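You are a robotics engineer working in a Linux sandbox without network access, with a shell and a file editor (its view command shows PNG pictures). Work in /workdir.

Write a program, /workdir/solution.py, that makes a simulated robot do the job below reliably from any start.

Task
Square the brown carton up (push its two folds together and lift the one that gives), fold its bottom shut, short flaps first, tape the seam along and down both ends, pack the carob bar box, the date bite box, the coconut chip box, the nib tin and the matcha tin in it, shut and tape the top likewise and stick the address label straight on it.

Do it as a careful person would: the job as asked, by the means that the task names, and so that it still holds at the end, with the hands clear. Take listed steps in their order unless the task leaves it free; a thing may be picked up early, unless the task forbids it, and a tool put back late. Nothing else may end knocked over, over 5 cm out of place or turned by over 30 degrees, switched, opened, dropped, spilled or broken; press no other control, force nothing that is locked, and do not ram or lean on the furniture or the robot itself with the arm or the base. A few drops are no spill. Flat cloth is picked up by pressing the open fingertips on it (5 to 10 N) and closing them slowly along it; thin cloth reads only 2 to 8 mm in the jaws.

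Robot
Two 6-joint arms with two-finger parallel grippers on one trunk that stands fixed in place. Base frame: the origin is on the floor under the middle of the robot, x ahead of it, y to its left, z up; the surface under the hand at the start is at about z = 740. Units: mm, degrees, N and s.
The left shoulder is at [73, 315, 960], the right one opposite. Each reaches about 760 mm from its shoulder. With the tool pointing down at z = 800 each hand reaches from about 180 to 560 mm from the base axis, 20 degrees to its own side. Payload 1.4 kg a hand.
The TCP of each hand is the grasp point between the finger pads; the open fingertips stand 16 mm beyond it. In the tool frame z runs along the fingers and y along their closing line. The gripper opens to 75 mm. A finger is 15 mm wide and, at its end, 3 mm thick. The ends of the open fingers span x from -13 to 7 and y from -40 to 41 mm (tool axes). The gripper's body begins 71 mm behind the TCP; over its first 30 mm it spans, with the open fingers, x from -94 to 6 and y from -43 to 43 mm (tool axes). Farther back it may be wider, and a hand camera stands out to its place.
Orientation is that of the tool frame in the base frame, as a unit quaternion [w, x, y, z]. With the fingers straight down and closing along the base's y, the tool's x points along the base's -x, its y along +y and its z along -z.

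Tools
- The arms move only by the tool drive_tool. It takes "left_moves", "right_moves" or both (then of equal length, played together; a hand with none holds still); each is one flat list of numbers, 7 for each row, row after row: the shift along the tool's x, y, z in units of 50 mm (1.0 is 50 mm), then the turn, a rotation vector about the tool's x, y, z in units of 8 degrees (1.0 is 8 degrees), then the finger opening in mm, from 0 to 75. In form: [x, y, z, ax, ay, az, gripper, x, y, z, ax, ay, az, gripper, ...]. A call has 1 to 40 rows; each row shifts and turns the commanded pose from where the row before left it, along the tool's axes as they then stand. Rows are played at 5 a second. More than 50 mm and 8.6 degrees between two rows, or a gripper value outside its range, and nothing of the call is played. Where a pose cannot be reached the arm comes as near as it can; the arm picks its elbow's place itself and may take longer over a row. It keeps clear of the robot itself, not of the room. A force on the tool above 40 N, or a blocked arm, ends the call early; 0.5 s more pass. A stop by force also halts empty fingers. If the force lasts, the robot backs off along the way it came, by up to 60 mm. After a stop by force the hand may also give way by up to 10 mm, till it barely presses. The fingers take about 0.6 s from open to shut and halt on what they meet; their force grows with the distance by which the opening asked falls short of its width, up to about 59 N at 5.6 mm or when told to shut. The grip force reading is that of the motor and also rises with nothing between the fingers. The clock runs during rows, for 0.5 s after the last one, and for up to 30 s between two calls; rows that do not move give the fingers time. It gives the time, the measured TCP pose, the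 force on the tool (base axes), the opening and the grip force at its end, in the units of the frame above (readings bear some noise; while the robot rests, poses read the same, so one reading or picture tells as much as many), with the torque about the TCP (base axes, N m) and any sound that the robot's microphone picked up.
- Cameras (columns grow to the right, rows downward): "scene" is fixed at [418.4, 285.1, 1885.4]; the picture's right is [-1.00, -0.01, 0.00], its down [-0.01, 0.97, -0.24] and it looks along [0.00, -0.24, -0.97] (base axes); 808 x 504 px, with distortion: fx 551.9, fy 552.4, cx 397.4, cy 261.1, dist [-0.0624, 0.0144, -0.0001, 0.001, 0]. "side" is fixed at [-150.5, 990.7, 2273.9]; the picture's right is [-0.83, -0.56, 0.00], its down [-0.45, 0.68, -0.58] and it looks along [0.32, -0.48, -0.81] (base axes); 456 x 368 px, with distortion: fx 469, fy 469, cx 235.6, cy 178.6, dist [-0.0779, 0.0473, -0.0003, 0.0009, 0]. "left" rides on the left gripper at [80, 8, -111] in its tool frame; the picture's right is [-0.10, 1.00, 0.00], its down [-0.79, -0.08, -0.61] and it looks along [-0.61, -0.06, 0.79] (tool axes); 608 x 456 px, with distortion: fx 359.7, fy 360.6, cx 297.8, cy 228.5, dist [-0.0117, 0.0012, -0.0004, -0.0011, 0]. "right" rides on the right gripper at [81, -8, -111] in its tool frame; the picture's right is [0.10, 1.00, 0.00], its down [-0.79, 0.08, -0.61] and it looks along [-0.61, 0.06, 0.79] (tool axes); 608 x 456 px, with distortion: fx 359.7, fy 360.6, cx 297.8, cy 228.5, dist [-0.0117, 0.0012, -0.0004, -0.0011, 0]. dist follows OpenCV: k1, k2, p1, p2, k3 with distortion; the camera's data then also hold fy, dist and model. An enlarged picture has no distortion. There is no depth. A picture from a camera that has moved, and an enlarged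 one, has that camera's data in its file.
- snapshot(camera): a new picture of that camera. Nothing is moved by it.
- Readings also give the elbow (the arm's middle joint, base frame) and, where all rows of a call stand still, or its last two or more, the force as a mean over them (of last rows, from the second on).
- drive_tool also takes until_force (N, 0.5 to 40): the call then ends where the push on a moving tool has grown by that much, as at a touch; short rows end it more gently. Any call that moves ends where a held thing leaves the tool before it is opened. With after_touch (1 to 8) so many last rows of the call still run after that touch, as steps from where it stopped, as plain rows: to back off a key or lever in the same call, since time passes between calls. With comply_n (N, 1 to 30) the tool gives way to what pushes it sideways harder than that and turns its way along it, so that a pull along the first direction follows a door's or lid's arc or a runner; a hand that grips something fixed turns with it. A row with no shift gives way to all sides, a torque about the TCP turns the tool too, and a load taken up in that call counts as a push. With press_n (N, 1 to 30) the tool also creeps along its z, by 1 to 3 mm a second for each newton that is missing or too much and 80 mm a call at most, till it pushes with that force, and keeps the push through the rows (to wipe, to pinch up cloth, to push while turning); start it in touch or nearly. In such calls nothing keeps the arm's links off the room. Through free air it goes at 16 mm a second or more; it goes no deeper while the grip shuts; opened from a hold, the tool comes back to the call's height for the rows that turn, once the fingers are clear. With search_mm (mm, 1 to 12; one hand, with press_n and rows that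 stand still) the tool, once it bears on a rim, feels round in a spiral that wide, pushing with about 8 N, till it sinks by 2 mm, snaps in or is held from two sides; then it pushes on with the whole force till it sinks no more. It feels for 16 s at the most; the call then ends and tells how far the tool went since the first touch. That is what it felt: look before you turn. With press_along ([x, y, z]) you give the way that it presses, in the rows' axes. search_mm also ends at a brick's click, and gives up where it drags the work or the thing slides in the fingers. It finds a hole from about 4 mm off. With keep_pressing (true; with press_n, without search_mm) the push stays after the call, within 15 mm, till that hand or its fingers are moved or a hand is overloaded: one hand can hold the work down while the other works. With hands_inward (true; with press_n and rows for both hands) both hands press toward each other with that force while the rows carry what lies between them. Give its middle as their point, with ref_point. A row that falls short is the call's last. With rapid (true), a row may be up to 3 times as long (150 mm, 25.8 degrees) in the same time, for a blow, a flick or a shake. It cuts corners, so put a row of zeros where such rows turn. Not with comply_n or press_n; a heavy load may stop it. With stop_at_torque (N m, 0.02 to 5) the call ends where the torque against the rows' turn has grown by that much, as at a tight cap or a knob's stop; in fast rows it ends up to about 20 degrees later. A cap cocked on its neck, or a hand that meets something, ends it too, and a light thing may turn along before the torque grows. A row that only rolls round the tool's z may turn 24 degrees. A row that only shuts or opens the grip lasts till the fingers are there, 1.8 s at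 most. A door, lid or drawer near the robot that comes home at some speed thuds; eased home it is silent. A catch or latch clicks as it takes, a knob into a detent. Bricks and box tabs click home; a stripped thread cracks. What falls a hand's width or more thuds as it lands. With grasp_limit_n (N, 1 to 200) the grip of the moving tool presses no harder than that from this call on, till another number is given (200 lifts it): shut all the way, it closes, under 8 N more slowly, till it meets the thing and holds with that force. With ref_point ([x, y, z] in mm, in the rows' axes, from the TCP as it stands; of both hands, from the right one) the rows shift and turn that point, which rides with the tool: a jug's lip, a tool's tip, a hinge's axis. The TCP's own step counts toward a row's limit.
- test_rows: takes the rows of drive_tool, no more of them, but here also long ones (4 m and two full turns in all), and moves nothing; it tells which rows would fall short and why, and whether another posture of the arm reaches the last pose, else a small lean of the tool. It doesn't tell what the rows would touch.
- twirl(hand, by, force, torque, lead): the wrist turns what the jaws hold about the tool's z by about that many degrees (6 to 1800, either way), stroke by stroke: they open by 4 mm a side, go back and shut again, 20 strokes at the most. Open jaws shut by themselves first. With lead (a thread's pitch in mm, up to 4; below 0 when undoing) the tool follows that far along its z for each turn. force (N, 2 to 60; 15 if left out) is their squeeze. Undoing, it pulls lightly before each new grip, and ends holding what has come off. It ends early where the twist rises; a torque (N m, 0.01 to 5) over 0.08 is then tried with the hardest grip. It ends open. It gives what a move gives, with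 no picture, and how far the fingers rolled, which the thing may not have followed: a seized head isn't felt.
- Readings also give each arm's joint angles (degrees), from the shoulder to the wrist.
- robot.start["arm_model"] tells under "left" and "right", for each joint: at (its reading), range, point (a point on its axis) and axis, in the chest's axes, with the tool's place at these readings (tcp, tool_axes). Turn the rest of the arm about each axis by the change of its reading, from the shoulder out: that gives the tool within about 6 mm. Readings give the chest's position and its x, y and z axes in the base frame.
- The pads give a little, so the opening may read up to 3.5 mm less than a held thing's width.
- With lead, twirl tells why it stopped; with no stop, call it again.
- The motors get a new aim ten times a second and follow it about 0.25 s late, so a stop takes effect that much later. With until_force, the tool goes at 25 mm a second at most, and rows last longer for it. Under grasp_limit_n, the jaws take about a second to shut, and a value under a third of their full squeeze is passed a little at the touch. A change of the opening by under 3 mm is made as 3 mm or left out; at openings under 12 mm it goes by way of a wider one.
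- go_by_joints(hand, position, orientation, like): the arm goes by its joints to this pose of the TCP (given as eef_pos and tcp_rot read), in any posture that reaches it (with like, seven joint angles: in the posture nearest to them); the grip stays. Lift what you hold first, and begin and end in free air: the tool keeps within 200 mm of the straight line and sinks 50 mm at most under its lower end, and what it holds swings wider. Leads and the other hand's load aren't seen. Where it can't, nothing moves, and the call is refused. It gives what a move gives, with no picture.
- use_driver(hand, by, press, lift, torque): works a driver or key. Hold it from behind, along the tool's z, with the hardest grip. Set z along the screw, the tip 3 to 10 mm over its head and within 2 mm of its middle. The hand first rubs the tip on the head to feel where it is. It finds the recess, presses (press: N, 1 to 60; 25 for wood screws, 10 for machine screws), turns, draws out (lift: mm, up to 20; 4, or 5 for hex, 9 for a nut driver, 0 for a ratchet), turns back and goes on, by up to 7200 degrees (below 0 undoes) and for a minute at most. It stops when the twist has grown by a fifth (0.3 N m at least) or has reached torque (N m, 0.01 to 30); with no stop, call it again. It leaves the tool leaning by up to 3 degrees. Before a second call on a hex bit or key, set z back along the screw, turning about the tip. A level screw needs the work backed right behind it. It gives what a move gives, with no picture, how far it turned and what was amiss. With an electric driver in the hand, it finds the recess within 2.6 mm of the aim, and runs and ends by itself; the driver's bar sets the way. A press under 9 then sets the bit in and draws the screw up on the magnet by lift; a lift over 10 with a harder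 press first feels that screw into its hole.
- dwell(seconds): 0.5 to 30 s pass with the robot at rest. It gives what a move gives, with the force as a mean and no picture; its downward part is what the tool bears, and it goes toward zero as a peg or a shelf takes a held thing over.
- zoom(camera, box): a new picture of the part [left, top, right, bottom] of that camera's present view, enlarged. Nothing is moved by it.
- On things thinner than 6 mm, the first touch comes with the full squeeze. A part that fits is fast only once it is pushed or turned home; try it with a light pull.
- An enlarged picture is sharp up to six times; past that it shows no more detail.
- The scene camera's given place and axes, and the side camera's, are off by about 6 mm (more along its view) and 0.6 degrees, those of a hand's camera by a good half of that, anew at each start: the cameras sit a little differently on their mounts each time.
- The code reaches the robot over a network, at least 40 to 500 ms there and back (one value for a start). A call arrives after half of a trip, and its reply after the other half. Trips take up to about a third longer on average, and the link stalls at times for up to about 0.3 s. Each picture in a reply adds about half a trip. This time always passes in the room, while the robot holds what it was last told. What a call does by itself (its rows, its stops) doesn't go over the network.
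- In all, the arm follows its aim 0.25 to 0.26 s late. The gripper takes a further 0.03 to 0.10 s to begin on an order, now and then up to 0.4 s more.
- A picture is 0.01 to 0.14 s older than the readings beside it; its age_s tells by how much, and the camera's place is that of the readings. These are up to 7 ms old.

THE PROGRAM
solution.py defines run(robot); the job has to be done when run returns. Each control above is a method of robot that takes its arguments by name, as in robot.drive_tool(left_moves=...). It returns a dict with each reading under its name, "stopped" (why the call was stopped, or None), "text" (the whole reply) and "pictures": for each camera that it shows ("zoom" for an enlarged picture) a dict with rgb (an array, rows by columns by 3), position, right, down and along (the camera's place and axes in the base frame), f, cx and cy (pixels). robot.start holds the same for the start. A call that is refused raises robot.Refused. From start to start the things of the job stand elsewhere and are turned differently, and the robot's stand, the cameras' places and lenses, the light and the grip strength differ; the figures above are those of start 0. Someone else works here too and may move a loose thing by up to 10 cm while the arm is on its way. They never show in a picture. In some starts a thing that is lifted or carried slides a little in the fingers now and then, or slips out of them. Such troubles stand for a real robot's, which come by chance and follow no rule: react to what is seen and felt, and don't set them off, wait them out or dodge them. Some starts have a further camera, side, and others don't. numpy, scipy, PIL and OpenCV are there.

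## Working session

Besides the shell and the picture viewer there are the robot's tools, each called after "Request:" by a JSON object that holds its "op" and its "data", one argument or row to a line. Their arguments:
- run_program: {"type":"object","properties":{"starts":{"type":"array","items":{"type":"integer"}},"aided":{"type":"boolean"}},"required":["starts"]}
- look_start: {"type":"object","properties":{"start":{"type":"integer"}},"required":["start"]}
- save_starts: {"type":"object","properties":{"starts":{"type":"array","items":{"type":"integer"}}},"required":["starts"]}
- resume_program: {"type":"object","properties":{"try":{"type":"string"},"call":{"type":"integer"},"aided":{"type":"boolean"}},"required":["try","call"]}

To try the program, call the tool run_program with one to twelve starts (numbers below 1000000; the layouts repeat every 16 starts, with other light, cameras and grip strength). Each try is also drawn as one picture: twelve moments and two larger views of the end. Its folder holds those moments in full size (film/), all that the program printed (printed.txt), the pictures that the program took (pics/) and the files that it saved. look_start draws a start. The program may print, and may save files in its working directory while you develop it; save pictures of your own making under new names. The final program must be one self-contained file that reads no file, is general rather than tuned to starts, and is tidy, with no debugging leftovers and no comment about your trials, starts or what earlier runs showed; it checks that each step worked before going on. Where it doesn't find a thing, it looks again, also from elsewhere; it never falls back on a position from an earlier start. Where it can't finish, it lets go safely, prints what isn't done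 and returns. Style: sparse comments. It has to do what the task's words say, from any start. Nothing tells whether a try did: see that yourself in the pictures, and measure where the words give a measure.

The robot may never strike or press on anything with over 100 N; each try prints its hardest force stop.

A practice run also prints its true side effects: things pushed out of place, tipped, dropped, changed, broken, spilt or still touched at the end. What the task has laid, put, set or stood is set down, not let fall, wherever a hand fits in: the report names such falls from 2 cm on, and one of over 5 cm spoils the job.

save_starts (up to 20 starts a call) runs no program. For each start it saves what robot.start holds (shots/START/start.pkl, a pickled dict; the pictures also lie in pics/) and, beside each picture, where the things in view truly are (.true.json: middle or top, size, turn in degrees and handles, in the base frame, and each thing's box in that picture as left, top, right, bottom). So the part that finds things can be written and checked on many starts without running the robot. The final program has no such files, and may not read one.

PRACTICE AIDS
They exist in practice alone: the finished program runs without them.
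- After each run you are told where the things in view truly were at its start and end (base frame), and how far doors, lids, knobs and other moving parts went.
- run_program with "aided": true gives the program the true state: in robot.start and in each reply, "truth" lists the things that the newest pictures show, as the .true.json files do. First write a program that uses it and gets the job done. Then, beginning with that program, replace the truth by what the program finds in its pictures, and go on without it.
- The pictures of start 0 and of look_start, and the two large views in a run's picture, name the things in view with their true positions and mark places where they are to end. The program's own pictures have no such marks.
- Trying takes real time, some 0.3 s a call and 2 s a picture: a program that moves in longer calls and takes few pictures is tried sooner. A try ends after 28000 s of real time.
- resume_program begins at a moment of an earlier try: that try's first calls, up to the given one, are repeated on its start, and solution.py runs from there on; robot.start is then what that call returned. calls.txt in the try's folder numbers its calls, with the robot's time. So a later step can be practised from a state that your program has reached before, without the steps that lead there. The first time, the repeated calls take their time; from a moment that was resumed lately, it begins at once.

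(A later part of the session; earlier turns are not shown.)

```bash
cd /workdir && sed -n 575,1024p src/d_steps.py
```

```text
        raise Trouble("the flaps would not stay folded")

    def at_gun(self, place, spot, attitude, up, grip=None):
        return place.at(*spot + UP * (GUN_Z + up)), place.axes @ attitude, grip

    def see_gun(self):
        """If someone has moved the gun, its home has moved with it."""
        left, self.gun = self.gun, self.eyes.gun(self.gun)
        if not self.gun_held and not self.gun.near(left, 22, 12):
            self.gun_home = self.gun.moved(*left.local(self.gun_home.origin)[:2], self.gun_home.yaw - left.yaw)
        self.gun_held = False

    def grasp_gun(self, spot, attitude, trust=0):
        """The hand's own view corrects the aim across the handle and, as far as it is trusted, along it."""
        arms = self.arms
        arms.go("right", self.at_gun(self.gun, spot, attitude, 120, GUN_OPENING), by_joints=True, spin=8, hold=0)
        arms.go("right", self.at_gun(self.gun, spot, attitude, 45))
        arms.settle("right")
        seen = self.eyes.below("right", see_gun, self.gun, 0.25, 40, 12)
        self.gun = self.gun.moved(*self.gun.local(seen.origin)[:2] * V(trust, 0.8), 0.5 * (seen.yaw - self.gun.yaw))
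        arms.go("right", self.at_gun(self.gun, spot, attitude, 0), speed=8)
        self.gun_held = True
        self.shut_on("right", "handle", 17, 27)
        arms.untrim("right")
        arms.go("right", self.at_gun(self.gun, spot, attitude, 24), speed=6, push=3.5 * UP)

    def lay_gun(self, place, spot, attitude):
        arms = self.arms
        arms.go("right", self.at_gun(place, spot, attitude, 24), speed=10, spin=5)
        arms.settle("right", times=2)
        arms.go("right", self.at_gun(place, spot, attitude, 0), speed=5, push=FREE["right"], ramp=9)
        arms.fingers("right", GUN_OPENING)
        arms.untrim("right")
        arms.go("right", self.at_gun(place, spot, attitude, 120), hold=0)
        arms.park("right")
        self.gun = place
        self.see_gun()

    def has_room(self, place, spot, attitude, spare):
        """Tells whether the arm stays clear of the robot and of the table's edge as it grips a gun that lies there."""
        p, R, _ = self.at_gun(place, spot, attitude, 0)
        points = (*links("right", ik("right", p, R)[0])[2:4], p + R @ V(90, 0, -120))
        if min(self.wall.local(V(*points))[:, 1] - (78, 78, 25)) < 22 * spare or off_platform(p, R) < 14 + 16 * spare:
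            return False
        nearer = Place(*place.origin[:2] + V(0, 5 + 10 * spare), place.yaw)
        return not self.arms.meets_robot("right", [self.at_gun(nearer, spot, attitude, up, GUN_OPENING) for up in (120, 45, 0)])

    def turn_gun(self, goal):
        for spare, lean, pitch in product((0.6, 0), (0, 10, -10, 18, -18, 25, -25), (18, 6, -6, -16)):
            hand = rx(lean) @ ry(-pitch) @ DOWN
            if all(self.has_room(place, TURN_GRIP, hand, spare) for place in (self.gun, goal)):
                break
        else:
            raise Trouble("the tape gun lies out of reach")
        self.note("hand", spare * 10, lean, pitch, goal)
        if self.attempt(self.grasp_gun, TURN_GRIP, hand):
            self.attempt(self.lay_gun, goal, TURN_GRIP, hand)

    def handy(self, place, spare):
        """Tells whether the hand can take a gun that lies there the way that taping needs."""
        roll = ik("right", *self.at_gun(place, TAPE_GRIP, TAPE_HAND, 0)[:2])[0][5]
        return 0 < roll < 113 - 6 * spare and self.has_room(place, TAPE_GRIP, TAPE_HAND, spare)

    def handy_place(self):
        """The gun's home, turned about the roll and shifted no more than it takes."""
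        home = self.gun_home
        for turn, shift in sorted(grid((176, 4), (30, 10)) + V(0, 30), key=lambda change: np.abs(change) @ (1, 0.2)):
            place = Place(*(home.at(*ROLL) - rz(home.yaw + turn) @ ROLL)[:2] + shift * V(-0.4, 1), home.yaw + turn)
            if self.handy(place, 1):
                return place
        raise Trouble("the tape gun lies out of reach")

    def take_gun(self):
        for _ in range(7):
            self.see_gun()
            goal = self.handy_place()
            if not self.handy(self.gun, 0) or not self.gun.near(goal, 40, 15):
                self.turn_gun(goal)
            elif self.attempt(self.lift_gun):
                return
        raise Trouble("the tape gun could not be picked up")

    def lift_gun(self):
        self.grasp_gun(TAPE_GRIP, TAPE_HAND, 0.7)
        self.arms.go("right", self.at_gun(self.gun, TAPE_GRIP, TAPE_HAND, 140), hold=0)

    def hold_shut(self):
        """Presses both long flaps down, one finger on each, beyond the middle of the seam."""
        arms, A = self.arms, along_seam(25)
        arms.go("left", self.box.tip(0, 57, self.top + 95, A, 70), by_joints=True, hold=0)
        arms.go("left", self.box.tip(0, 57, self.top + 55, A), speed=15)
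        arms.settle("left")
        for up, share, opening in ((35, 0, 70), (22, 0.25, 62), (10, 0.5, 56), (0, 0.8, 54), (0, 1, 54)):
            arms.go("left", self.box.tip(0, 57, self.top + up, A, opening), speed=8, hold=1, ramp=2, push=-HOLD * share * UP)
            arms.trim("left", [UP], 0.5)
        self.note("shut", self.box.local(arms.tip("left")) - self.top * UP)

    def hold_aside(self):
        arms, A = self.arms, along_seam(20, 22)
        arms.untrim("left")
        arms.shift("left", self.box.axes @ V(0, 25, 25), speed=6, hold=0, push=FREE["left"])
        arms.go("left", self.box.tip(60, 60, self.top + 25, A, 0), self.box.tip(57, 15, self.top + 20, A), speed=10)
        arms.settle("left")
        arms.go("left", self.box.tip(57, 15, self.top - 2, A), speed=6, hold=0)
        arms.go("left", push=-HOLD * UP, ramp=4, hold=3)

    def with_gun(self, y, z, tilt):
        """Pose of the hand that has the gun's roller over the seam, z above the carton's top."""
        A = self.box.axes @ np.array([[0, 0, -1], [0, -1, 0], [-1, 0, 0]]) @ rz(-tilt)
        return self.box.at(0, y, self.top + z) + A @ (TAPE_GRIP - ROLLER), A @ TAPE_HAND, None

    def roller_at(self):
        p, R = self.arms.pose("right")
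        return (self.box.local(p + R @ TAPE_HAND.T @ (ROLLER - TAPE_GRIP)) - self.top * UP)[1:]

    def roll(self, *points, force=(0, 0), contact=None, gain=0.5, **options):
        """Takes the roller through (y, z, tilt) with a force along y and z; gives the y and z that it reached."""
        arms, box = self.arms, self.box
        path = [self.with_gun(*point) for point in points]
        lever, push = box.at(0, points[-1][0], self.top + points[-1][1]) - path[-1][0], box.axes @ V(0, *force)
        brace = -HOLD * UP - np.clip(force[0], -5, 6) * box.axes[:, 1]
        arms.move(right=path, push={"right": np.r_[push + 4 * UP, np.cross(lever / 1000, push)], "left": brace}, **options)
        if gain:
            arms.trim("right", [box.axes[:, contact]] if contact else [], gain, lever)
        self.note("roll", points[-1], force, "->", self.roller_at(), arms.width("right"), " ".join(arms.sounds))
        return self.roller_at()

    def run_tape(self):
        arms, roll = self.arms, self.roll
        del arms.sounds[:]
        arms.go("right", self.with_gun(-95, 240 - self.top, 0), by_joints=True, hold=0, push=4 * UP)
        arms.go("right", self.with_gun(-150, 30, 10), speed=20, hold=0)
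        roll((-150, -10, 10), speed=15, gain=0.8)
        roll((-145, -45, 10), speed=10, gain=0.8)
        roll((-136, -67, 10), speed=6)
        loose = arms.offset["right"]
        y, z = roll((-122, -67, 10), force=(3, 0), contact=1, speed=4, hold=3)
        roll((y, -67, 10), force=(8, 0), contact=1)
        for height in (-50, -33, -17):
            y, z = roll((y - 3, height, 10), force=(7.5, 0), contact=1, speed=4)
        wall, arms.offset["right"] = y - 4, loose
        for height in range(-9, 46, 6):
            y, z = roll((wall + np.clip(height + 5, 0, 10), height, 10), force=(1.5, 0), gain=0, speed=3)
            if y > wall + 10 and z > -5:
                break
        else:
            raise Trouble("the roller did not get over the near edge")
        y, top = roll((max(y, wall + 22), z + 2, 10), force=(1, 0), gain=0, speed=3, hold=0)
        y, top = roll((y + 8, 7, 10), force=(2, -7), contact=2, speed=3)
        for along, tilt in ((wall + 62, 6), (wall + 96, 0)):
            y, top = roll((along, top, tilt), force=(1, -7), contact=2, speed=6, spin=3)
        self.hold_aside()
        for along, tilt in ((-5, -10), (20, -22), (45, -35), (75, -50), (wall + 226, -57)):
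            y, top = roll((along, top, tilt), force=(0, -7), contact=2, speed=6, spin=3)
        for along in wall + np.arange(233, 280, 6):
            y, z = roll((along, top - 2, -57), force=(0, -4), gain=0, speed=3)
            if z < top - 9:
                break
        else:
            raise Trouble("the roller did not get over the far edge")
        y, z = roll((y - 2, top - 28, -57), force=(-3, -1), contact=1, speed=3)
        for depth in (34, 54, 74):
            y, z = roll((y + 3, top - depth, -57), force=(-7.5, 0), contact=1, speed=4)
        del arms.sounds[:]
        for tilt in (-50, -43, -36, -29, -22):
            roll((y + 4, top - 74, tilt), force=(-5, 0), gain=0, spin=3, hold=1)
            if "snap" in arms.sounds:
                break
        else:
            raise Trouble("the tape did not tear off")
        roll((y + 30, top - 66, tilt), (y + 30, top - 40, -25), gain=0, speed=12, hold=0)

    def holds_gun(self):
        return self.arms.grip["right"] == 0 and 17 < self.arms.width("right") < 27

    def leave_seam(self):
        """Takes the left hand off the carton and the gun, from wherever it is, back to its place."""
        arms, box = self.arms, self.box
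        arms.untrim()
        if np.linalg.norm(arms.tip("left") - box.at(0, 0, self.top)) < 150:
            arms.shift("left", box.axes @ V(15, 0, 25), speed=6, hold=0, push=FREE["left"])
            arms.shift("left", box.axes @ V(40, 20, 30), hold=0)
        if not self.holds_gun():
            raise Trouble("the tape gun slipped out")
        y, z = self.roller_at()
        if z < 50 and abs(y) < 180:
            away = np.sign(y) * max(abs(y), 150) if z < 10 else y
            arms.shift("right", box.axes @ V(0, away - y, max(0, min(10, z))), speed=8, hold=0, push=4 * UP)
            arms.shift("right", (70 - z) * UP, speed=12, hold=0)
        if y > -100:
            arms.go("right", self.with_gun(0, 85, -10), hold=0)
        arms.go("right", self.at_gun(self.gun, TAPE_GRIP, TAPE_HAND, 150), by_joints=True, hold=0, push=4 * UP)
        arms.park("left")
        self.lay_gun(self.gun, TAPE_GRIP, TAPE_HAND)

    def tape_seam(self):
        try:
            self.hold_shut()
            self.run_tape()
            return True
        except Trouble as trouble:
            self.note("FAILED", "run_tape", str(trouble)[:90])
            return False
        finally:
            self.attempt(self.leave_seam)

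    def tape(self):
        for _ in range(3):
            self.place(self.tape_at, 25, 8)
            self.take_gun()
            if self.tape_seam():
                self.box, taped = self.eyes.shut(self.box, self.top)
                if taped:
                    return
            self.see_box()
        raise Trouble("the tape did not hold")

    def clamped(self, place, y, z, gap=-2):
        return {h: place.tip(s * (78.5 + gap), y, z, CLAMP_HAND[h], 0) for h, s in SIDE.items()}

    def clamp(self, y, z, force):
        """Holds the carton between the fingertips of both hands, on its long walls."""
        arms, box = self.arms, self.box
        arms.move(**both(self.clamped(box, y, z + 130, 50)), by_joints=True, hold=0)
        arms.move(**both(self.clamped(box, y, z + 15, 30)), speed=20, hold=0)
        arms.move(**both(self.clamped(box, y, z, 14)), speed=8)
        arms.settle(*SIDE, times=2)
        arms.move(**both(self.clamped(box, y, z)), speed=4, hold=0)
        arms.move(push={h: -s * force * box.axes[:, 0] for h, s in SIDE.items()}, ramp=4, hold=4)

    def unclamp(self, place, y, z):
        arms = self.arms
        arms.move(**both(self.clamped(place, y, z, 3)), push=FREE, ramp=4, hold=3)
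        arms.untrim()
        arms.move(**both(self.clamped(place, y, z + 5, 28), self.clamped(place, y, z + 130, 50)), speed=15, hold=0)
        arms.park()

    def swing_round(self):
        """Lifts the carton off centre, so that it swings round, and sets it down on its taped end."""
        arms, box = self.arms, self.box
        self.clamp(45, 88, 13)
        for y, z in ((55, 120), (80, 160), (110, 185), (130, 204), (125, 186), (90, 180), (45, 162), (10, 133), (-12, 98)):
            arms.move(**both(self.clamped(box, y, z)), speed=8, hold=1)
            for h in SIDE:
                arms.trim(h, [box.axes[:, 0]], 0.4)
        self.unclamp(box, -12, 98)

    def turn_over(self):
        for _ in range(3):
            done, self.top = self.attempt(self.swing_round), SHORT
            with suppress(Trouble):
                if done:
                    return self.see_box(self.box.moved(y=28), [0] * 4)
            self.top = TALL
            self.box, taped = self.eyes.shut(self.box, TALL)
            if not taped:
                break
        raise Trouble("the carton would not turn over")

    def above(self, name, z, opening=None):
        """The hand's waypoint over a good. It leans away from the robot's stand and, high up, stays within reach."""
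        good = self.goods[name]
        lean = np.clip((280 - good.origin[0]) / 4.5, 0, 15) * np.cos(rad(good.yaw))
        p, R, _ = good.tip(lean * max(z - 45, 0) / 60, 0, z, along_seam(STOW[name][3], lean) if z < 200 else along_seam(14))
        return drawn_in("left", p, R, opening) if z > 100 else (p, R, opening)

    def pick(self, name):
        arms, width = self.arms, GOODS[name][0][0]
        arms.go("left", self.above(name, 130, min(75, width + 20)), by_joints=True, hold=0)
        for _ in range(4):
            arms.go("left", self.above(name, 70), speed=15)
            arms.settle("left")
            before = self.goods[name]
            good = self.eyes.below("left", lambda view, guess, r: see_good(view, name, guess, r), before, 0.3)
            self.goods[name] = good
            if good.near(before, 7, 6):
                break
        arms.go("left", self.above(name, 21), speed=9)
        arms.settle("left")
        self.shut_on("left", name, width - 5, width + 6, 11)
        arms.untrim("left")
        arms.go("left", self.above(name, 70), speed=8, hold=0)
        arms.go("left", self.above(name, 215), speed=20, hold=0)

    def stow(self, name):
        arms, box = self.arms, self.box
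        x, y, z, _, pitch = STOW[name]
        lean = -13 * np.sign(x)

        def inside(k, up, opening=None):
            return box.tip(k * x, y + (1 - k) * (-26 - y) * 0.5, up, along_seam(pitch, k * lean), opening)

        arms.go("left", box.tip(0, -26, 215, along_seam(14)), by_joints=True, speed=20, spin=4)
        arms.settle("left")
        arms.go("left", inside(0.4, 135), inside(0.8, 105), speed=10, spin=4, hold=0)
        arms.go("left", inside(1, z + 48), speed=8, spin=4)
        arms.settle("left")
        arms.go("left", inside(1, z + 12), speed=6)
        self.note("stow", box.local(arms.tip("left")), arms.width("left"))
        if arms.width("left") < 30 or box.local(arms.tip("left"))[2] > z + 36:
            raise Trouble(f"the {name} did not go in")
        arms.fingers("left", arms.width("left") + 11)
        arms.untrim("left")
        arms.go("left", inside(1, z + 55), inside(0.7, 115), inside(0.3, 150), box.tip(0, -26, 205, along_seam(14)),
                speed=12, hold=0)

    def put_back(self, name):
        arms = self.arms
        arms.untrim("left")
        arms.go("left", drawn_in("left", V(*arms.pose("left")[0][:2], TABLE + 230), arms.aim["left"][1]), speed=12, hold=0)
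        arms.go("left", self.above(name, 215), self.above(name, 70), speed=20, hold=0)
        arms.go("left", self.above(name, 21), speed=6)
        arms.fingers("left", 75)

    def carry(self, name):
        try:
            self.pick(name)
            self.stow(name)
            self.arms.park("left")
        except Trouble:
            if self.arms.grip["left"] == 0 and abs(self.arms.width("left") - GOODS[name][0][0]) < 5:
                self.put_back(name)
            raise

    def pack(self):
        for name in GOODS:
            for _ in range(5):
                self.place(self.fold_at, 22, 7)
                self.goods[name] = self.eyes.good(name, self.goods[name])
                if np.all(np.abs(self.box.local(self.goods[name].origin)[:2]) < (75, 110)) or self.attempt(self.carry, name):
                    break
                self.see_box()
            else:
                raise Trouble(f"the {name} could not be packed")
        self.see_box()

    def peel_label(self):
        """Pinches the end that overhangs the feeder and peels the label off."""
        arms, label = self.arms, self.label
        A = ry(np.interp(np.linalg.norm((label.origin - shoulder("right"))[:2]), [370, 520], [15, 0])) @ LABEL_HAND
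        while ik("right", *label.tip(-42, 0, 77, A)[:2])[0][5] < -105:
            A = A @ rz(2)
        arms.go("right", label.tip(-105, 0, 170, A, 36), by_joints=True, hold=0)
        arms.go("right", label.tip(-85, 0, 92, A), speed=15)
        arms.settle("right", times=2)
        self.eyes.below("right", see_label, label, 0.2, 30, 20)
        arms.go("right", label.tip(-42, 0, 77, A), speed=8)
        arms.settle("right", times=2)
        arms.fingers("right", 0, hold=5, grasp_limit_n=200)
        arms.go("right", label.tip(-42, 0, 140, A), speed=5, hold=0)
        arms.go("right", label.tip(-80, 0, 215, A), speed=10)
        arms.untrim("right")
        arms.go("right", self.with_label(44, 50), by_joints=True, speed=20)
        if not self.eyes.label_gone(label):
            raise Trouble("the label stayed on the feeder")

    def take_label(self):
        for _ in range(4):
            self.label = self.eyes.label(self.label)
            if self.attempt(self.peel_label):
                return
        raise Trouble("the label would not come off the feeder")

    def with_label(self, angle, up):
        """Waypoint of the hand that holds the label by one end, at this angle above its other end on the carton."""
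        return self.box.tip(LABEL_X, -57 + 98 * np.cos(rad(angle)), self.top + 98 * np.sin(rad(angle)) + up, rz(-90) @ LABEL_HAND)

    def lay_label(self):
        """Lets the hanging end touch first and draws the label down flat behind it."""
        arms, arc, place, A = self.arms, self.with_label, self.box.moved(x=LABEL_X), rz(-90) @ LABEL_HAND
        arms.go("right", arc(44, 28), speed=8)
        arms.settle("right", times=2)
        for angle in (44, 32, 20, 10, 4):
            arms.go("right", arc(angle, 4), speed=5)
            arms.trim("right", gain=0.5)
        arms.go("right", arc(4, 8)[:2] + (10,), hold=4)
        arms.go("right", place.tip(0, 62, self.top + 16, A), speed=3, hold=0)
        arms.untrim()
        arms.go("right", place.tip(0, 100, self.top + 25, A), place.tip(0, 100, self.top + 70, A), speed=8, hold=0)
        arms.park("right")

    def press_label(self):
        arms, place, A = self.arms, self.box.moved(x=LABEL_X), along_seam(32)
        arms.go("left", place.tip(0, 0, self.top + 70, A, 54), by_joints=True, hold=0)
        arms.go("left", place.tip(0, 0, self.top + 25, A), speed=15)
        arms.settle("left")
        for opening in (54, 16):
            dabs = [place.tip(0, y, self.top + z, A, opening) for y in (0, -22, -44, 22, 44) for z in (20, -20, -20, 20)]
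            arms.go("left", *dabs, speed=14)
        arms.go("left", place.tip(0, 44, self.top + 70, A), hold=0)
        arms.park("left")

    def stick_label(self):
        self.take_label()
        self.lay_label()
        if not any(self.attempt(self.press_label) for _ in range(3)):
            raise Trouble("the label could not be pressed on")
        self.box = self.eyes.shut(self.box, self.top)[0]
        label = self.eyes.label(self.box.moved(x=LABEL_X, yaw=90), 40, self.top)
        self.note("label", self.box.local(label.origin), wrap(label.yaw - self.box.yaw - 90, 180))
        if abs(wrap(label.yaw - self.box.yaw - 90, 180)) > 6:
            raise Trouble("the label is askew")

    def gun_back(self):
        for _ in range(4):
            self.see_gun()
            if self.gun.near(self.gun_home, 18, 10):
                return
            self.turn_gun(self.gun_home)
        raise Trouble("the tape gun would not go back")

    def set_aside(self, goal):
        self.clamp(-15, 80, 9)
        self.arms.move(**both(self.clamped(goal, -15, 82)), speed=8)
        self.unclamp(goal, -15, 82)

    def tray_back(self):
        """Moves the carton off the place of the goods' board, and that board back."""
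        if not self.tray_home:
            return
        for _ in range(4):
            x, y, _ = self.tray_home.local(self.box.origin)
            if y < -195:
                self.move_board(TRAY, self.tray, self.tray_home)
                return
            goal = Place(*self.tray_home.at(x + 25, -220, 0)[:2], self.box.yaw)
            self.attempt(self.set_aside, goal)
            self.box = self.eyes.shut(goal, self.top)[0]
        raise Trouble("the carton would not make way for the goods' board")

    def give_up(self):
        for step in (self.withdraw, self.board_back, self.gun_back)[:3 if self.gun else 1]:
            with suppress(Trouble):
                step()


def run(robot):
    job = Job(robot)
    steps = [("look the table over", job.survey), ("square the carton", job.square), ("stand it bottom up", job.stand),
             ("fold the bottom", job.fold_flaps), ("tape the bottom", job.tape), ("turn it over", job.turn_over),
             ("pack it", job.pack), ("fold the top", job.fold_flaps), ("tape the top", job.tape),
             ("put the tape gun back", job.gun_back), ("stick the label on straight", job.stick_label),
             ("tidy up", job.tray_back)]
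    for i, (_, step) in enumerate(steps):
        try:
            step()
        except Trouble as trouble:
            print(f"Stopped, because {trouble}. Not done: {', '.join(name for name, _ in steps[i:])}.")
            return job.give_up()
    print("The carton is packed, taped and labelled.")
```

```bash
cd /workdir && cat src/c2_eyes.py
```

```text
TALL, SHORT = 179.0, 106.0  # height of the shut end, bottom up and bottom down
BOARD, FEEDER = 8, 75
# Width, length and height of the goods, and their hues
GOODS = {"carob bar box": ((50, 120, 32), -90), "date bite box": ((48, 95, 36), 20), "coconut chip box": ((45, 90, 36), 132),
         "nib tin": ((54, 54, 38), -36), "matcha tin": ((54, 54, 38), 72)}
RED = -38
PLATFORM = block((-86, 163), (-440, 440), (808, 858))  # the arms stand on it
GUN = Pattern([drum(37, 8.5, 36, [57]), block((-152, -23), (-28.5, -6.5), (22, 52))])
GUN_BOARD = Pattern([block((-165, 165), (-85, 85), [BOARD])], border=10)
TRAY = Pattern([block((-150, 150), (-95, 95), [BOARD])], border=10, doubt=0.05)  # the board under the goods
SLOTS = Pattern([block((51 * s, 122 * s), (-3, 3), [12]) for s in (1, -1)])


def good_pattern(name):
    w, l, h = GOODS[name][0]
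    zs = (BOARD + 4, BOARD + h)
    if w == l:
        return Pattern([drum(0, 0, w / 2, zs)], [drum(0, 0, 0.41 * w, zs[1:])])
    return Pattern([block((-w / 2, w / 2), (-l / 2, l / 2), zs)], [block((-0.3 * w, 0.3 * w), (-0.43 * l, 0.43 * l), zs[1:])])


def see_good(view, name, guess, radius):
    """Of the two ways round, the one is given that suits the left wrist."""
    (w, l, _), hue = GOODS[name]
    least = 0.65 * view.wood if 0 < hue < 30 else 0.15
    place, score = good_pattern(name).find(view, view.hue(hue, least, 0.25), guess, radius, 0 if w == l else 90 if radius > 60 else 25)
    square = heading(place.origin - shoulder("left")) + 90
    yaw = square if w == l else square + wrap(place.yaw - square + 12, 180) - 12 if radius > 60 else place.yaw
    return Place(*place.origin[:2], yaw), score


def see_gun(view, guess, radius):
    place, score = GUN.find(view, view.hue(RED, 0.3, 0.35), guess, radius, 180 if radius > 200 else 35)
    return Place(*place.origin[:2], wrap(place.yaw)), score


def hull(mask, size):
    """The convex hull of those parts of a mask that are at least so wide; everything, if there are none."""
    solid = cv2.morphologyEx(mask.astype(np.uint8), cv2.MORPH_OPEN, np.ones((size, size)))
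    return cv2.fillConvexPoly(solid, cv2.convexHull(cv2.findNonZero(solid)), 1) if solid.any() else solid + 1


def see_board(view, pattern, guess, radius):
    """Only what lies within the table's outline counts, as a board may overhang a floor that is as grey."""
    view.open *= hull(view.brown, 9)
    return pattern.find(view, 1 - view.brown.astype(np.float32), guess, radius, 20)


def see_label(view, guess, radius, height=FEEDER):
    """The label's x points from its overhanging end to the feeder."""
    light = cv2.morphologyEx(view.colour[..., 0], cv2.MORPH_CLOSE, np.ones((int(4 * view.scale(guess.origin)) | 1,) * 2))
    level = np.median(light[view.brown]) if view.brown.any() else np.median(light)
    white = np.clip((light - level + 0.5) / 0.6, 0, 1) * np.clip((0.8 * view.wood - np.abs(view.colour[..., 1])) / 0.12, 0, 1)
    pattern = Pattern([block((-57, 57), (-38, 38), [height])], border=12)
    place, score = pattern.find(view, white.astype(np.float32), guess, radius, 90 if radius > 60 else 20)
    away = heading(place.origin - shoulder("right"))
    return Place(*place.origin[:2], wrap(place.yaw - away, 180) + away), score


def fit_flat(view, guess, radius, degrees, scaled=False):
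    """Place of the flat carton, how well it shows, and by what share it looks too large."""
    def model(n):
        return guess.at(n[0], n[1], 0) + FLAT_ENDS * (1 + n[3] / 100) @ rz(guess.yaw + n[2]).T

    scale, n = view.scale(guess.origin), np.zeros(4)
    coarse = Match(view, model, FLAT_WIDTHS, n, int(scale * (1.5 * radius + 5 * degrees)) + 8)
    n = coarse.best(grid((radius, 2), (radius, 2), (degrees, 0.7), (0, 1)), 2 * scale)
    for sigmas in ((4, 3, 3, 2), (2, 1.5, 1.5)):
        n = n + Match(view, model, FLAT_WIDTHS, n, 12).refine(V(20, 20, 5, 2 if scaled else 0.01), n * V(0, 0, 0, 1), sigmas)
    return guess.moved(*n[:3]), Match(view, model, FLAT_WIDTHS, n, 6).score(), n[3] / 100


def find_flat(view, guess, radius):
    light, size = view.colour[..., 0], int(12 * view.scale(guess.origin)) | 1
    dark = cv2.morphologyEx(light, cv2.MORPH_BLACKHAT, np.ones((size, size)))
    among_card = cv2.blur(view.brown.astype(np.float32), (3 * size, 3 * size)) > 0.6
    slots = SLOTS.find(view, np.clip(dark / 0.8, 0, 1) * among_card, guess, radius, 90)[0]
    place, score, _ = max((fit_flat(view, slots.moved(yaw=turn).moved(y=40), 10, 2) for turn in (0, 180)), key=lambda fit: fit[1])
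    return Place(*place.origin[:2], wrap(place.yaw)), score


def outline(face):
    return [(a, b, 0) for a, b in zip(face, np.roll(face, -1, 0))]


def standing(top, shear, angles):
    """Faces and lines of the standing carton; the flaps are the far and near long ones, then the left and right short ones."""
    faces, lines = [], []
    for (out, half, wide, hinge), angle in zip(((V(1, 0, 0), 77, 107, 2), (V(-1, 0, 0), 77, 107, 2),
                                               (V(0, 1, 0), 112, 72, 5.7), (V(0, -1, 0), 112, 72, 5.7)), angles):
        across, foot, edge = np.cross(UP, out), out * (half + 1), out * half + UP * (top - hinge)
        tip = edge + 75 * (np.cos(rad(angle)) * UP - np.sin(rad(angle)) * out)
        wall = V(*[foot + s * (wide + 6) * across + z * UP for s, z in ((-1, top - hinge), (-1, 0), (1, 0), (1, top - hinge))])
        flap = V(edge - wide * across, tip - wide * across, tip + wide * across, edge + wide * across)
        faces += [wall, flap]
        lines += outline(wall)[1:] + outline(flap)[:3]
    skew = V((1, np.sin(rad(shear)), 0), (0, 1, 0), (0, 0, 1))
    ends, widths = pieces(lines)
    return V(*faces) @ skew, ends @ skew, widths


def shut(top, shear):
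    """Faces and lines of the carton with its upper end shut."""
    ring = V((78, 113, 0), (-78, 113, 0), (-78, -113, 0), (78, -113, 0)) @ V((1, np.sin(rad(shear)), 0), (0, 1, 0), (0, 0, 1))
    lid = ring + (top - 1) * UP
    walls = [V(a, b, b + (top - 1) * UP, a + (top - 1) * UP) for a, b in zip(ring, np.roll(ring, -1, 0))]
    return V(lid, *walls), *pieces([line for wall in walls for line in outline(wall)[:3]])


def lying(angle):
    """Faces and lines of the opened carton that lies on a long wall."""
    rise = 150 * V(0, -np.cos(rad(angle)), np.sin(rad(angle))) + 3.5 * UP
    ring, x = [V(0, 111, 0), V(0, -111, 0), V(0, -111, 0) + rise, V(0, 111, 0) + rise], V(1, 0, 0)
    faces = V(*[(a - 124 * x, a + 124 * x, b + 124 * x, b - 124 * x) for a, b in zip(ring, np.roll(ring, -1, 0))])
    lines = []
    for s in (1, -1):
        lines += [(rise + a, rise + b, width) for a, b, width in (
            (V(126 * s, -107, 0), V(126 * s, 107, 0), 0), (V(50.7 * s, -107, 0), V(50.7 * s, 107, 0), 3),
            (V(-50, 111 * s, 0), V(50, 111 * s, 0), 0), (V(51, 107 * s, 0), V(126, 107 * s, 0), 0),
            (V(-51, 107 * s, 0), V(-126, 107 * s, 0), 0))]
        lines += [(V(-124, 112 * s, 1), V(124, 112 * s, 1), 0), (V(126 * s, -107, 2), V(126 * s, 107, 2), 0)]
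        lines += [(V(122 * s, y, 3), V(122 * s, y, -6) + rise, 0) for y in (111, -111)]
    return faces, *pieces(lines)


def unhidden(eye, points, faces):
    ray = eye - points
    ray /= np.linalg.norm(ray, axis=1)[:, None]
    shown = np.ones(len(points), bool)
    for corner, u, _, v in faces:
        normal = np.cross(u - corner, v - corner)
        distance = (corner - points) @ normal / (ray @ normal + 1e-9)
        hit = (points + distance[:, None] * ray - corner) @ np.linalg.pinv(V(u - corner, v - corner))
        shown &= ~((distance > 8) & np.all((hit > 0) & (hit < 1), 1))
    return shown


class Solid:
    """Fits a carton to a view. Its numbers are x, y and yaw from the guess, then those of its shape."""

    def __init__(self, view, shape, guess, numbers):
        self.view, self.shape, self.guess, self.start = view, shape, guess, np.r_[0, 0, 0, numbers].astype(float)
        self.n, self.scale = self.start.copy(), view.scale(guess.origin + 100 * UP)

    def placed(self, n):
        place = self.guess.moved(*n[:3])
        faces, ends, widths = self.shape(*n[3:])
        return place.origin + faces @ place.axes.T, place.origin + ends @ place.axes.T, widths

    def match(self, n, mm):
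        faces, ends, widths = self.placed(n)
        shown = unhidden(self.view.position, ends.mean(1), faces)
        return Match(self.view, lambda m: self.placed(m)[1], widths, n, int(mm * self.scale) + 4, shown)

    def locate(self, radius, degrees):
        changes = grid((radius, 3), (radius, 3), (degrees, 1.5))
        changes = np.c_[changes, np.zeros((len(changes), len(self.n) - 3))]
        self.n += self.match(self.n, 1.5 * radius + 2.5 * degrees).best(changes, 3 * self.scale)

    def scan(self, i, values):
        """Tries the values for one number, with a slight liking for the expected one."""
        def worth(value):
            match = self.match(np.where(np.arange(len(self.n)) == i, value, self.n), 3)
            moving = np.abs(match.slope[:, i]) > 0
            share = (match.strength[moving].max(1).sum() + 2) / (match.seen[moving].max(1).sum() + 3)
            return share - min(0.09, 0.003 * abs(value - self.start[i]))

        self.n[i] = max(values, key=worth)

    def refine(self, spread):
        for sigmas in ((3, 2.5, 2), (2, 1.5, 1.5)):
            self.n += self.match(self.n, 8).refine(np.r_[8, 8, 3, spread], 0 * self.n, V(*sigmas) * self.scale)
        return self.guess.moved(*self.n[:3]), self.match(self.n, 3).score()


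def fit_tube(view, guess, radius):
    solid = Solid(view, lying, guess, [90])
    solid.locate(radius, 15)
    place, score = solid.refine([4])
    return (place, solid.n[3]), score


def fit_box(view, guess, radius, top, likely):
    """Begins with the likely flaps, and with other shapes and turns only if they fit badly."""
    flaps = likely[0]
    least = np.where(np.min(likely, 0) > V(180, 180, 45, 45), 42, -18)  # a short flap that has been folded stays so
    shapes = [[0, *angles] for angles in likely] + [[-7, *flaps], [7, *flaps], [0, *flaps[:2], 0, 0], [0, 0, 0, 55, 55], [-20, 0, 0, 0, 0]]
    turns = (0, 36, -36, 72, -72)
    starts = [(0, shape) for shape in shapes] if radius < 100 else [(a, shape) for shape in shapes[:2] for a in turns]
    fits = []
    for turn, shape in starts:
        solid = Solid(view, lambda shear, *angles: standing(top, shear, angles), guess.moved(yaw=turn), np.maximum(shape, [-90, *least]))
        solid.locate(radius, 18)
        for stage in range(3):
            for i in range(4, 8) if stage else ():
                solid.scan(i, np.arange(least[i - 4], 91, 6))
            solid.refine([3, 3, 3, 3, 3])
            solid.locate(6, 3)
            place, score = solid.refine([3, 4, 4, 4, 4])
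            surprise = np.minimum(np.abs(solid.n[4:] - flaps), 40).sum()
            fits.append(((place, solid.n[3], solid.n[4:].copy()), score - 0.0005 * surprise))
        if max(score for _, score in fits) > 0.845:
            break
    return max(fits, key=lambda fit: fit[1])


def fit_shut(view, guess, radius, top):
    fits = []
    for shear in (0, -4, 4):
        solid = Solid(view, lambda shear: shut(top, shear), guess, [shear])
        solid.locate(radius, 18)
        fits.append(solid.refine([2]))
    return max(fits, key=lambda fit: fit[1])


def tape_share(view, box, top):
    """Along what share of the seam tape shows: a band that is unlike the card beside it, and no dark gap."""
    spots = V(*[[box.at(x, y, top) for x in (-55, -48, -8, -4, 0, 4, 8, 48, 55)] for y in range(-96, 97, 4)])
    pixels = view.project(spots)
    colour, seen = view.sample(view.colour, pixels), view.sample(view.open, pixels).min(1) > 0.5
    change = colour[:, 2:7] - np.median(colour[:, [0, 1, 7, 8]], axis=1)[:, None]
    taped = (np.linalg.norm(change.mean(1) * V(0.6, 1, 1), axis=1) > 0.045) & (change[..., 0].min(1) > -0.4)
    taped &= np.abs(colour[:, 1, 0] - colour[:, 7, 0]) < 0.2
    return taped[seen].sum() / max(seen.sum(), 25)


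def sight_flat(view, flat):
    """Finds the flat carton in a hand's picture; gives its points, and the picture's lines that they lie on."""
    ends = flat.origin + FLAT_ENDS @ flat.axes.T

    def model(n):
        return view.position + ((ends - view.position) @ view.axes - n[3:]) @ from_rotvec(n[:3]) @ view.axes.T

    n, still = np.zeros(6), (0, 1)
    n += Match(view, model, FLAT_WIDTHS, n, 90).best(grid((11, 0.5), (11, 0.5), (9, 1), still, still, still), 3)
    n += Match(view, model, FLAT_WIDTHS, n, 30).best(grid((1.5, 0.3), (1.5, 0.3), (2, 0.5), still, still, (24, 4)), 2)
    rough = np.r_[n[:3], 0, 0, 0]
    for sigmas in ((6, 5, 4, 4, 3), (4, 3, 2.5, 2, 2), (2, 2, 1.5, 1.5)):
        n += Match(view, model, FLAT_WIDTHS, n, 16).refine(V(3, 3, 3, 15, 15, 15), n - rough, sigmas)
    match = Match(view, model, FLAT_WIDTHS, n, 8)
    offset, trust = match.targets(np.zeros(6), 1.5)
    if match.score() > 0.52 and trust.sum() > 15:
        return ends.mean(1), match.middle + offset[:, None] * match.normal, match.normal * np.sqrt(trust)[:, None]


def fit_build(hand, sightings):
    """The arm's build that explains the sightings (joints, view, points, pixels, normals); drops those that stay far off."""
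    def errors(numbers):
        build = Build(hand, numbers)
        for q, view, points, pixels, normals in sightings:
            view.position, view.axes = build.camera(q, *view.given)
            yield np.sum((view.project(points) - pixels) * normals, 1)

    while len(sightings) >= 4:
        fit = least_squares(lambda x: np.concatenate([*errors(x), 3 * x / Build.SPREAD]), np.zeros(18), loss="soft_l1",
                            f_scale=1.5, x_scale=Build.SPREAD, max_nfev=30)
        misfit = [np.linalg.norm(error) / np.linalg.norm(sighting[4]) for error, sighting in zip(errors(fit.x), sightings)]
        if max(misfit) < 2.5:
            return Build(hand, fit.x)
        del sightings[np.argmax(misfit)]
    return Build(hand)


def vantages(hand, target, count):
    """Postures, as different as can be, in which the hand's camera looks at the target."""
    rng, found = np.random.default_rng(0), []
    for yaw, pitch, lean, roll, distance in rng.uniform((-135, -15, -30, -60, 240), (135, 40, 30, 60, 340), (1500, 5)):
        R = rz(yaw) @ ry(-pitch) @ rx(lean) @ DOWN @ rz(roll)
        p = target - R @ (V(80, 8 * SIDE[hand], -111) + distance * V(-0.39, 0, 0.92))
        q, room = ik(hand, p, R)
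        if room > 12 and 865 < p[2] < 970 and 230 < p[0] < 510 and -130 < p[1] * SIDE[hand] < 330 and links(hand, q)[3][2] > 950:
            found.append((p, R, q * V(2, 1, 1, 1, 1, 0.6)))
    chosen = found[:1]
    while len(chosen) < min(count, len(found)):
        chosen.append(max(found, key=lambda a: min(np.linalg.norm(a[2] - b[2]) for b in chosen)))
    return [(p, R, 75) for p, R, q in sorted(chosen, key=lambda a: a[2][5])]


def rim(xs, ys):
    corners = V((xs[0], ys[0]), (xs[1], ys[0]), (xs[1], ys[1]), (xs[0], ys[1]))
    return np.vstack([np.linspace(a, b, 16, endpoint=False) for a, b, _ in outline(corners)])


FLAT_RIM = rim((-125, 125), (-183, 183))


class Room:
    """The bare table, from a view in which the carton still lies flat."""
    CENTRE, HALF, STEP = V(450, -100, TABLE + 3), 700, 3

    def __init__(self, view, flat):
        brown, known = view.plan(view.brown.astype(np.float32), self.CENTRE, self.HALF, self.STEP)
        bare = ((brown > 0.5) & (known > 0.5)).astype(np.uint8)
        self.beyond = ndimage.binary_opening((hull(bare, 8) == 0) & (known > 0.5), np.ones((6, 6)))
        carton = cv2.fillConvexPoly(np.zeros_like(bare), cv2.convexHull(self.cells(flat.origin + FLAT_ENDS[:, 0] @ flat.axes.T)), 1)
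        carton = cv2.dilate(carton, np.ones((3, 3)))
        parts = ndimage.label(cv2.morphologyEx(bare | carton, cv2.MORPH_OPEN, np.ones((4, 4))))[0]
        bare = parts == parts[tuple(self.cells(flat.origin)[::-1])]
        table = hull(bare & (carton == 0), 4)
        self.inland = (ndimage.distance_transform_edt(table) - ndimage.distance_transform_edt(1 - table)) * self.STEP
        taken = ndimage.binary_opening(~bare & (self.inland > 12) & (known > 0.5), np.ones((5, 5)))
        self.space = (ndimage.distance_transform_edt(~taken) - ndimage.distance_transform_edt(taken)) * self.STEP

    def cells(self, points):
        n = self.HALF // self.STEP
        return np.clip(np.round((points[..., :2] - self.CENTRE[:2]) / self.STEP) + n, 0, 2 * n).astype(np.int32)

    def least(self, chart, places, points):
        """Least value of the chart under the points, for each place (x, y, yaw)."""
        x, y, yaw = np.moveaxis(places[..., None], -2, 0)
        spots = x + 1j * y + np.exp(1j * rad(yaw)) * (points @ [1, 1j])
        cells = self.cells(np.stack([spots.real, spots.imag], -1))
        return chart[cells[..., 1], cells[..., 0]].min(-1)

    def inside(self, points):
        return self.inland[tuple(self.cells(points).T[::-1])].T

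    def right_edge(self, place):
        """Where the table is seen to end to the right of a place; a wall may stand there."""
        for y in range(-70, -600, -3):
            line = place.origin + block(range(-100, 350, 10), [y], [0]) @ place.axes.T
            if self.beyond[tuple(self.cells(line).T[::-1])].mean() > 0.14:
                break
        return place.moved(y=y)

    def slack(self, middles):
        """By how many millimetres the flat carton, with its middle at these places, lies well enough to be squared."""
        yaw = middles[..., 2]
        x, y = middles[..., 0] - 75 * np.sin(rad(yaw)), middles[..., 1] + 75 * np.cos(rad(yaw))
        return np.min([self.least(self.space, middles, FLAT_RIM) - 2, self.least(self.space, middles, rim((-12, 12), (-204, 204))) - 5,
                       self.least(self.inland, middles, rim((-60, 60), (-215, 215))),
                       x - 358, 450 - x, y + 150, 100 - y, (492 + 1.9 * yaw - x - 0.9 * y) / 1.3,
                       3 * (yaw + 10 - np.maximum(y - 30, 0) / 8), 3 * (20 - yaw)], 0)

    def next_slide(self, middle):
        """End of the next straight slide on the way to a good place; None if there is no way."""
        here = middle.numbers()
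        ticks = [np.arange(low, high, step) + (at - low) % step for low, high, step, at in
                 zip((250, -330, -130), (560, 110, 130), (8, 8, 4), here)]
        places = np.stack(np.meshgrid(*ticks, indexing="ij"), -1)
        slack = np.stack([self.slack(part) for part in places])
        clearance = np.stack([self.least(self.space, part, FLAT_RIM) for part in places])
        overhang = np.stack([np.maximum(50 - self.least(self.inland, part, np.zeros((1, 2))), 0) for part in places])
        toll, cost = 1 + np.maximum(10 - clearance, 0) ** 2 / 12 + overhang, 3 * np.maximum(18 - slack, 0) + 1e4 * (slack < 0)
        for _ in range(70):
            cost = np.minimum(cost, ndimage.minimum_filter(cost, 3, mode="nearest") + toll)
        at, steps = np.array([np.argmin(np.abs(t - v)) for t, v in zip(ticks, here)]), grid(*[(1, 1)] * 3)
        if cost[tuple(at)] > 1e4:
            return None
        path = []
        while not path or cost[path[-1]] < 3 * max(18 - slack[path[-1]], 0) + 1e4 * (slack[path[-1]] < 0):
            near = np.clip(at + steps, 0, V(*cost.shape) - 1).astype(int)
            at = near[np.argmin(cost[tuple(near.T)] + 0.01 * np.abs(steps).sum(1))]
            path.append(tuple(at))
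        if min(clearance[cell] for cell in path) < min(clearance[path[0]], 0) - 5:
            return None
        for i, end in reversed(list(enumerate(path))):
            allowed = min(8, *(clearance[cell] for cell in path[:i + 1])) - 3
            line = np.linspace(here, places[end], 12)[1:]
            if i < 2 or (abs(line[-1, 2] - here[2]) <= 40 and self.least(self.space, line, FLAT_RIM).min() >= allowed):
                return Place(*places[end])

    def nearest(self, wish, points):
        """The place near the wished one at which the points have room."""
        places = wish.numbers() + grid((45, 3), (60, 3), (0, 1))
        shortfall = np.maximum(22 - self.least(self.space, places, points), 0)
        return Place(*places[np.argmin(4 * shortfall + np.linalg.norm(places - wish.numbers(), axis=1))])


class Eyes:
    def __init__(self, arms):
        self.arms = arms
        pictures = arms.robot.start.get("pictures", {})
        self.fixed = {name: View(pictures[name]) for name in ("scene", "side") if name in pictures}
        self.shift, self.missed = {name: np.zeros(3) for name in self.fixed}, None

    def look(self, camera, around=None, radius=0):
        arms, box = self.arms, None
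        if around is not None:
            whole = self.fixed[camera]
            centre, half = whole.project(around - self.shift[camera]), radius * whole.scale(around)
            half = np.minimum(half * whole.size / whole.size[1], whole.size / 2)
            centre = np.clip(centre, half, whole.size - half)
            box = [int(v) for v in (*(centre - half), *(centre + half))]
        reply = arms.call("zoom", camera=camera, box=box) if box else arms.call("snapshot", camera=camera)
        view = View(reply["pictures"]["zoom" if box else camera])
        if camera in SIDE:
            view.position, view.axes = arms.build[camera].camera(arms.joints(camera), *view.given)
        else:
            view.position = view.position + self.shift[camera]
            view.hide(PLATFORM)
        for h in SIDE:
            view.cover(arms.build[h].links(arms.joints(h)), arms.width(h), own=h == camera)
        return view

    def from_hand(self, target):
        """A view of the target from the nearer hand, held high."""
        hand = "left" if target[1] > 0 else "right"
        away, poses = heading(target - shoulder(hand)), []
        for r, swing, pitch, roll in grid((30, 30), (20, 20), (20, 5), (100, 25)) + V(270, 0, 20, 0):
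            p, R = shoulder(hand) + rz(away + swing) @ V(r, 0, 60), rz(away + swing) @ ry(-pitch) @ DOWN @ rz(roll)
            off_centre = np.linalg.norm(unit((target - p) @ R - V(80, 0, -111)) - V(-0.39, 0, 0.92))
            poses.append((off_centre + (300 - r + 2 * abs(swing) + abs(roll)) / 1500 + (ik(hand, p, R)[1] < 2), p, R))
        self.arms.go(hand, (*min(poses, key=lambda pose: pose[0])[1:], None), by_joints=True, hold=4)
        view = self.look(hand)
        self.arms.park(hand)
        return view

    def seek(self, what, see, around, size, radius, least, sure=0):
        """Looks for a thing near where it should be, then farther afield and from elsewhere, till it is sure."""
        wide, sightings = max(radius, 130), []
        for camera, r in (("scene", radius), *((camera, wide) for camera in self.fixed), (None, wide)):
            view = self.look(camera, around, size + r) if camera else self.from_hand(around)
            found, score = see(view, r)
            self.arms.job.saw(what, camera, view, found, score, least)
            if score > least:
                sightings.append((found, score - 0.15 * (camera == "side")))
                if score > sure:
                    break
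        if not sightings:
            raise Trouble(f"the {what} was not found")
        return max(sightings, key=lambda sighting: sighting[1])[0]

    def below(self, hand, see, guess, least, mm=80, degrees=360):
        """Where a hand that is about to take a thing sees it. Missed twice in one place, it is only hard to see from there."""
        view = self.look(hand)
        found, score = see(view, guess, 45)
        self.arms.job.saw("below", hand, view, found, score, least, guess)
        if score > least and found.near(guess, mm, degrees):
            return found
        missed, self.missed = self.missed, guess
        if missed and missed.near(guess, 15, 360):
            return guess
        raise Trouble("it is not where it was")

    def clear_the_view(self):
        """Chooses resting places from which the arms hide little of the table."""
        eye = self.fixed["scene"].position
        table = block(np.linspace(220, 640, 8), np.linspace(-570, 420, 16), (TABLE + 30,))
        points = np.vstack([table, block(np.linspace(270, 560, 6), np.linspace(-170, 150, 6), (TABLE + 250,))])
        rays = (points - eye) / np.linalg.norm(points - eye, axis=1)[:, None]
        for h, s in SIDE.items():
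            def hidden(pose):
                centres, radii = zip(*spheres(links(h, ik(h, *pose)[0])))
                return (np.linalg.norm(np.cross((centres - eye)[:, None], rays), axis=2) < V(*radii)[:, None] + 15).any(0).sum()

            places = [(a, shoulder(h) + rz(s * a) @ V(r, 0, 60)) for r in (235, 195, 160) for a in (12, 30, 50, 70)]
            poses = [(p, rz(s * a) @ ry(-15) @ DOWN) for a, p in places if p[1] > -445]
            self.arms.rest[h] = min(poses, key=hidden)

    def flat(self, guess, radius=30):
        return self.seek("flat carton", lambda view, r: find_flat(view, guess.moved(y=-40), r),
                         guess.at(0, -75, 10), 190, radius, 0.58, 0.65)

    def first_flat(self):
        """Finds the carton; its size tells how far off the cameras are, and the scene camera sets the frame for all."""
        flat = self.flat(self.flat(Place(420, -20, 0), 330))
        for camera in self.fixed:
            view = self.look(camera, flat.at(0, -75, 10), 230)
            seen, score, excess = fit_flat(view, flat, 45, 2, scaled=True)
            if score > 0.58:
                self.shift[camera] += excess * (seen.origin - view.position) + flat.origin - seen.origin
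        return flat

    def calibrate(self, hand, flat):
        """Learns the arm's build from what its camera sees of the flat carton."""
        arms, shots = self.arms, []
        for pose in vantages(hand, np.maximum(flat.at(0, -75, 10), V(290, 100 * SIDE[hand] - 300, 0)), 10):
            arms.go(hand, pose, by_joints=True, speed=45, spin=8, hold=3)
            shots.append((arms.joints(hand), self.look(hand)))
        arms.park(hand)
        for _ in range(2):
            for q, view in shots:
                view.position, view.axes = arms.build[hand].camera(q, *view.given)
            sightings = [(q, view, *lines) for q, view in shots if (lines := sight_flat(view, flat))]
            arms.build[hand] = fit_build(hand, sightings)
            self.arms.job.note("build", hand, len(sightings), arms.build[hand].numbers)
        arms.by_joints(hand, *arms.rest[hand])
        return len(sightings) >= 6

    def tube(self, guess):
        return self.seek("opened carton", lambda view, r: fit_tube(view, guess, r), guess.at(0, 0, 90), 160, 45, 0.6)

    def box(self, guess, top, likely):
        """Place of the standing carton, how far it is out of square, and the angles of its flaps."""
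        return self.seek("carton", lambda view, r: fit_box(view, guess, r, top, likely), guess.at(0, 0, 0.7 * top), 145, 42, 0.74)

    def shut(self, guess, top):
        """Place of the shut carton, and whether tape shows along its seam."""
        def see(view, radius):
            box, score = fit_shut(view, guess, radius, top)
            return (box, tape_share(view, box, top) > 0.8), score

        return self.seek("shut carton", see, guess.at(0, 0, 0.7 * top), 145, 42, 0.68)

    def gun(self, guess, radius=40):
        try:
            return self.seek("tape gun", lambda view, r: see_gun(view, guess, r), guess.at(0, 0, 50), 150, radius, 0.62, 0.74)
        except Trouble:
            if radius > 200:
                raise
            return self.gun(self.gun(guess, 330))

    def board(self, pattern, guess):
        return self.seek("grey board", lambda view, r: see_board(view, pattern, guess, r), guess.at(0, 0, BOARD), 170, 80, 0.5)

    def good(self, name, guess, radius=70):
        return self.seek(name, lambda view, r: see_good(view, name, guess, r), guess.at(0, 0, 40), 60, radius, 0.36, 0.52)

    def label(self, guess, radius=70, height=FEEDER):
        return self.seek("address label", lambda view, r: see_label(view, guess, r, height),
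                         guess.at(0, 0, height), 70, radius, 0.6, 0.66)

    def label_gone(self, place):
        view = self.look("scene", place.at(0, 0, FEEDER), 110)
        found, score = see_label(view, place, 20)
        self.arms.job.saw("address label", "scene", view, found, score, 0.5)
        return score < 0.5
```

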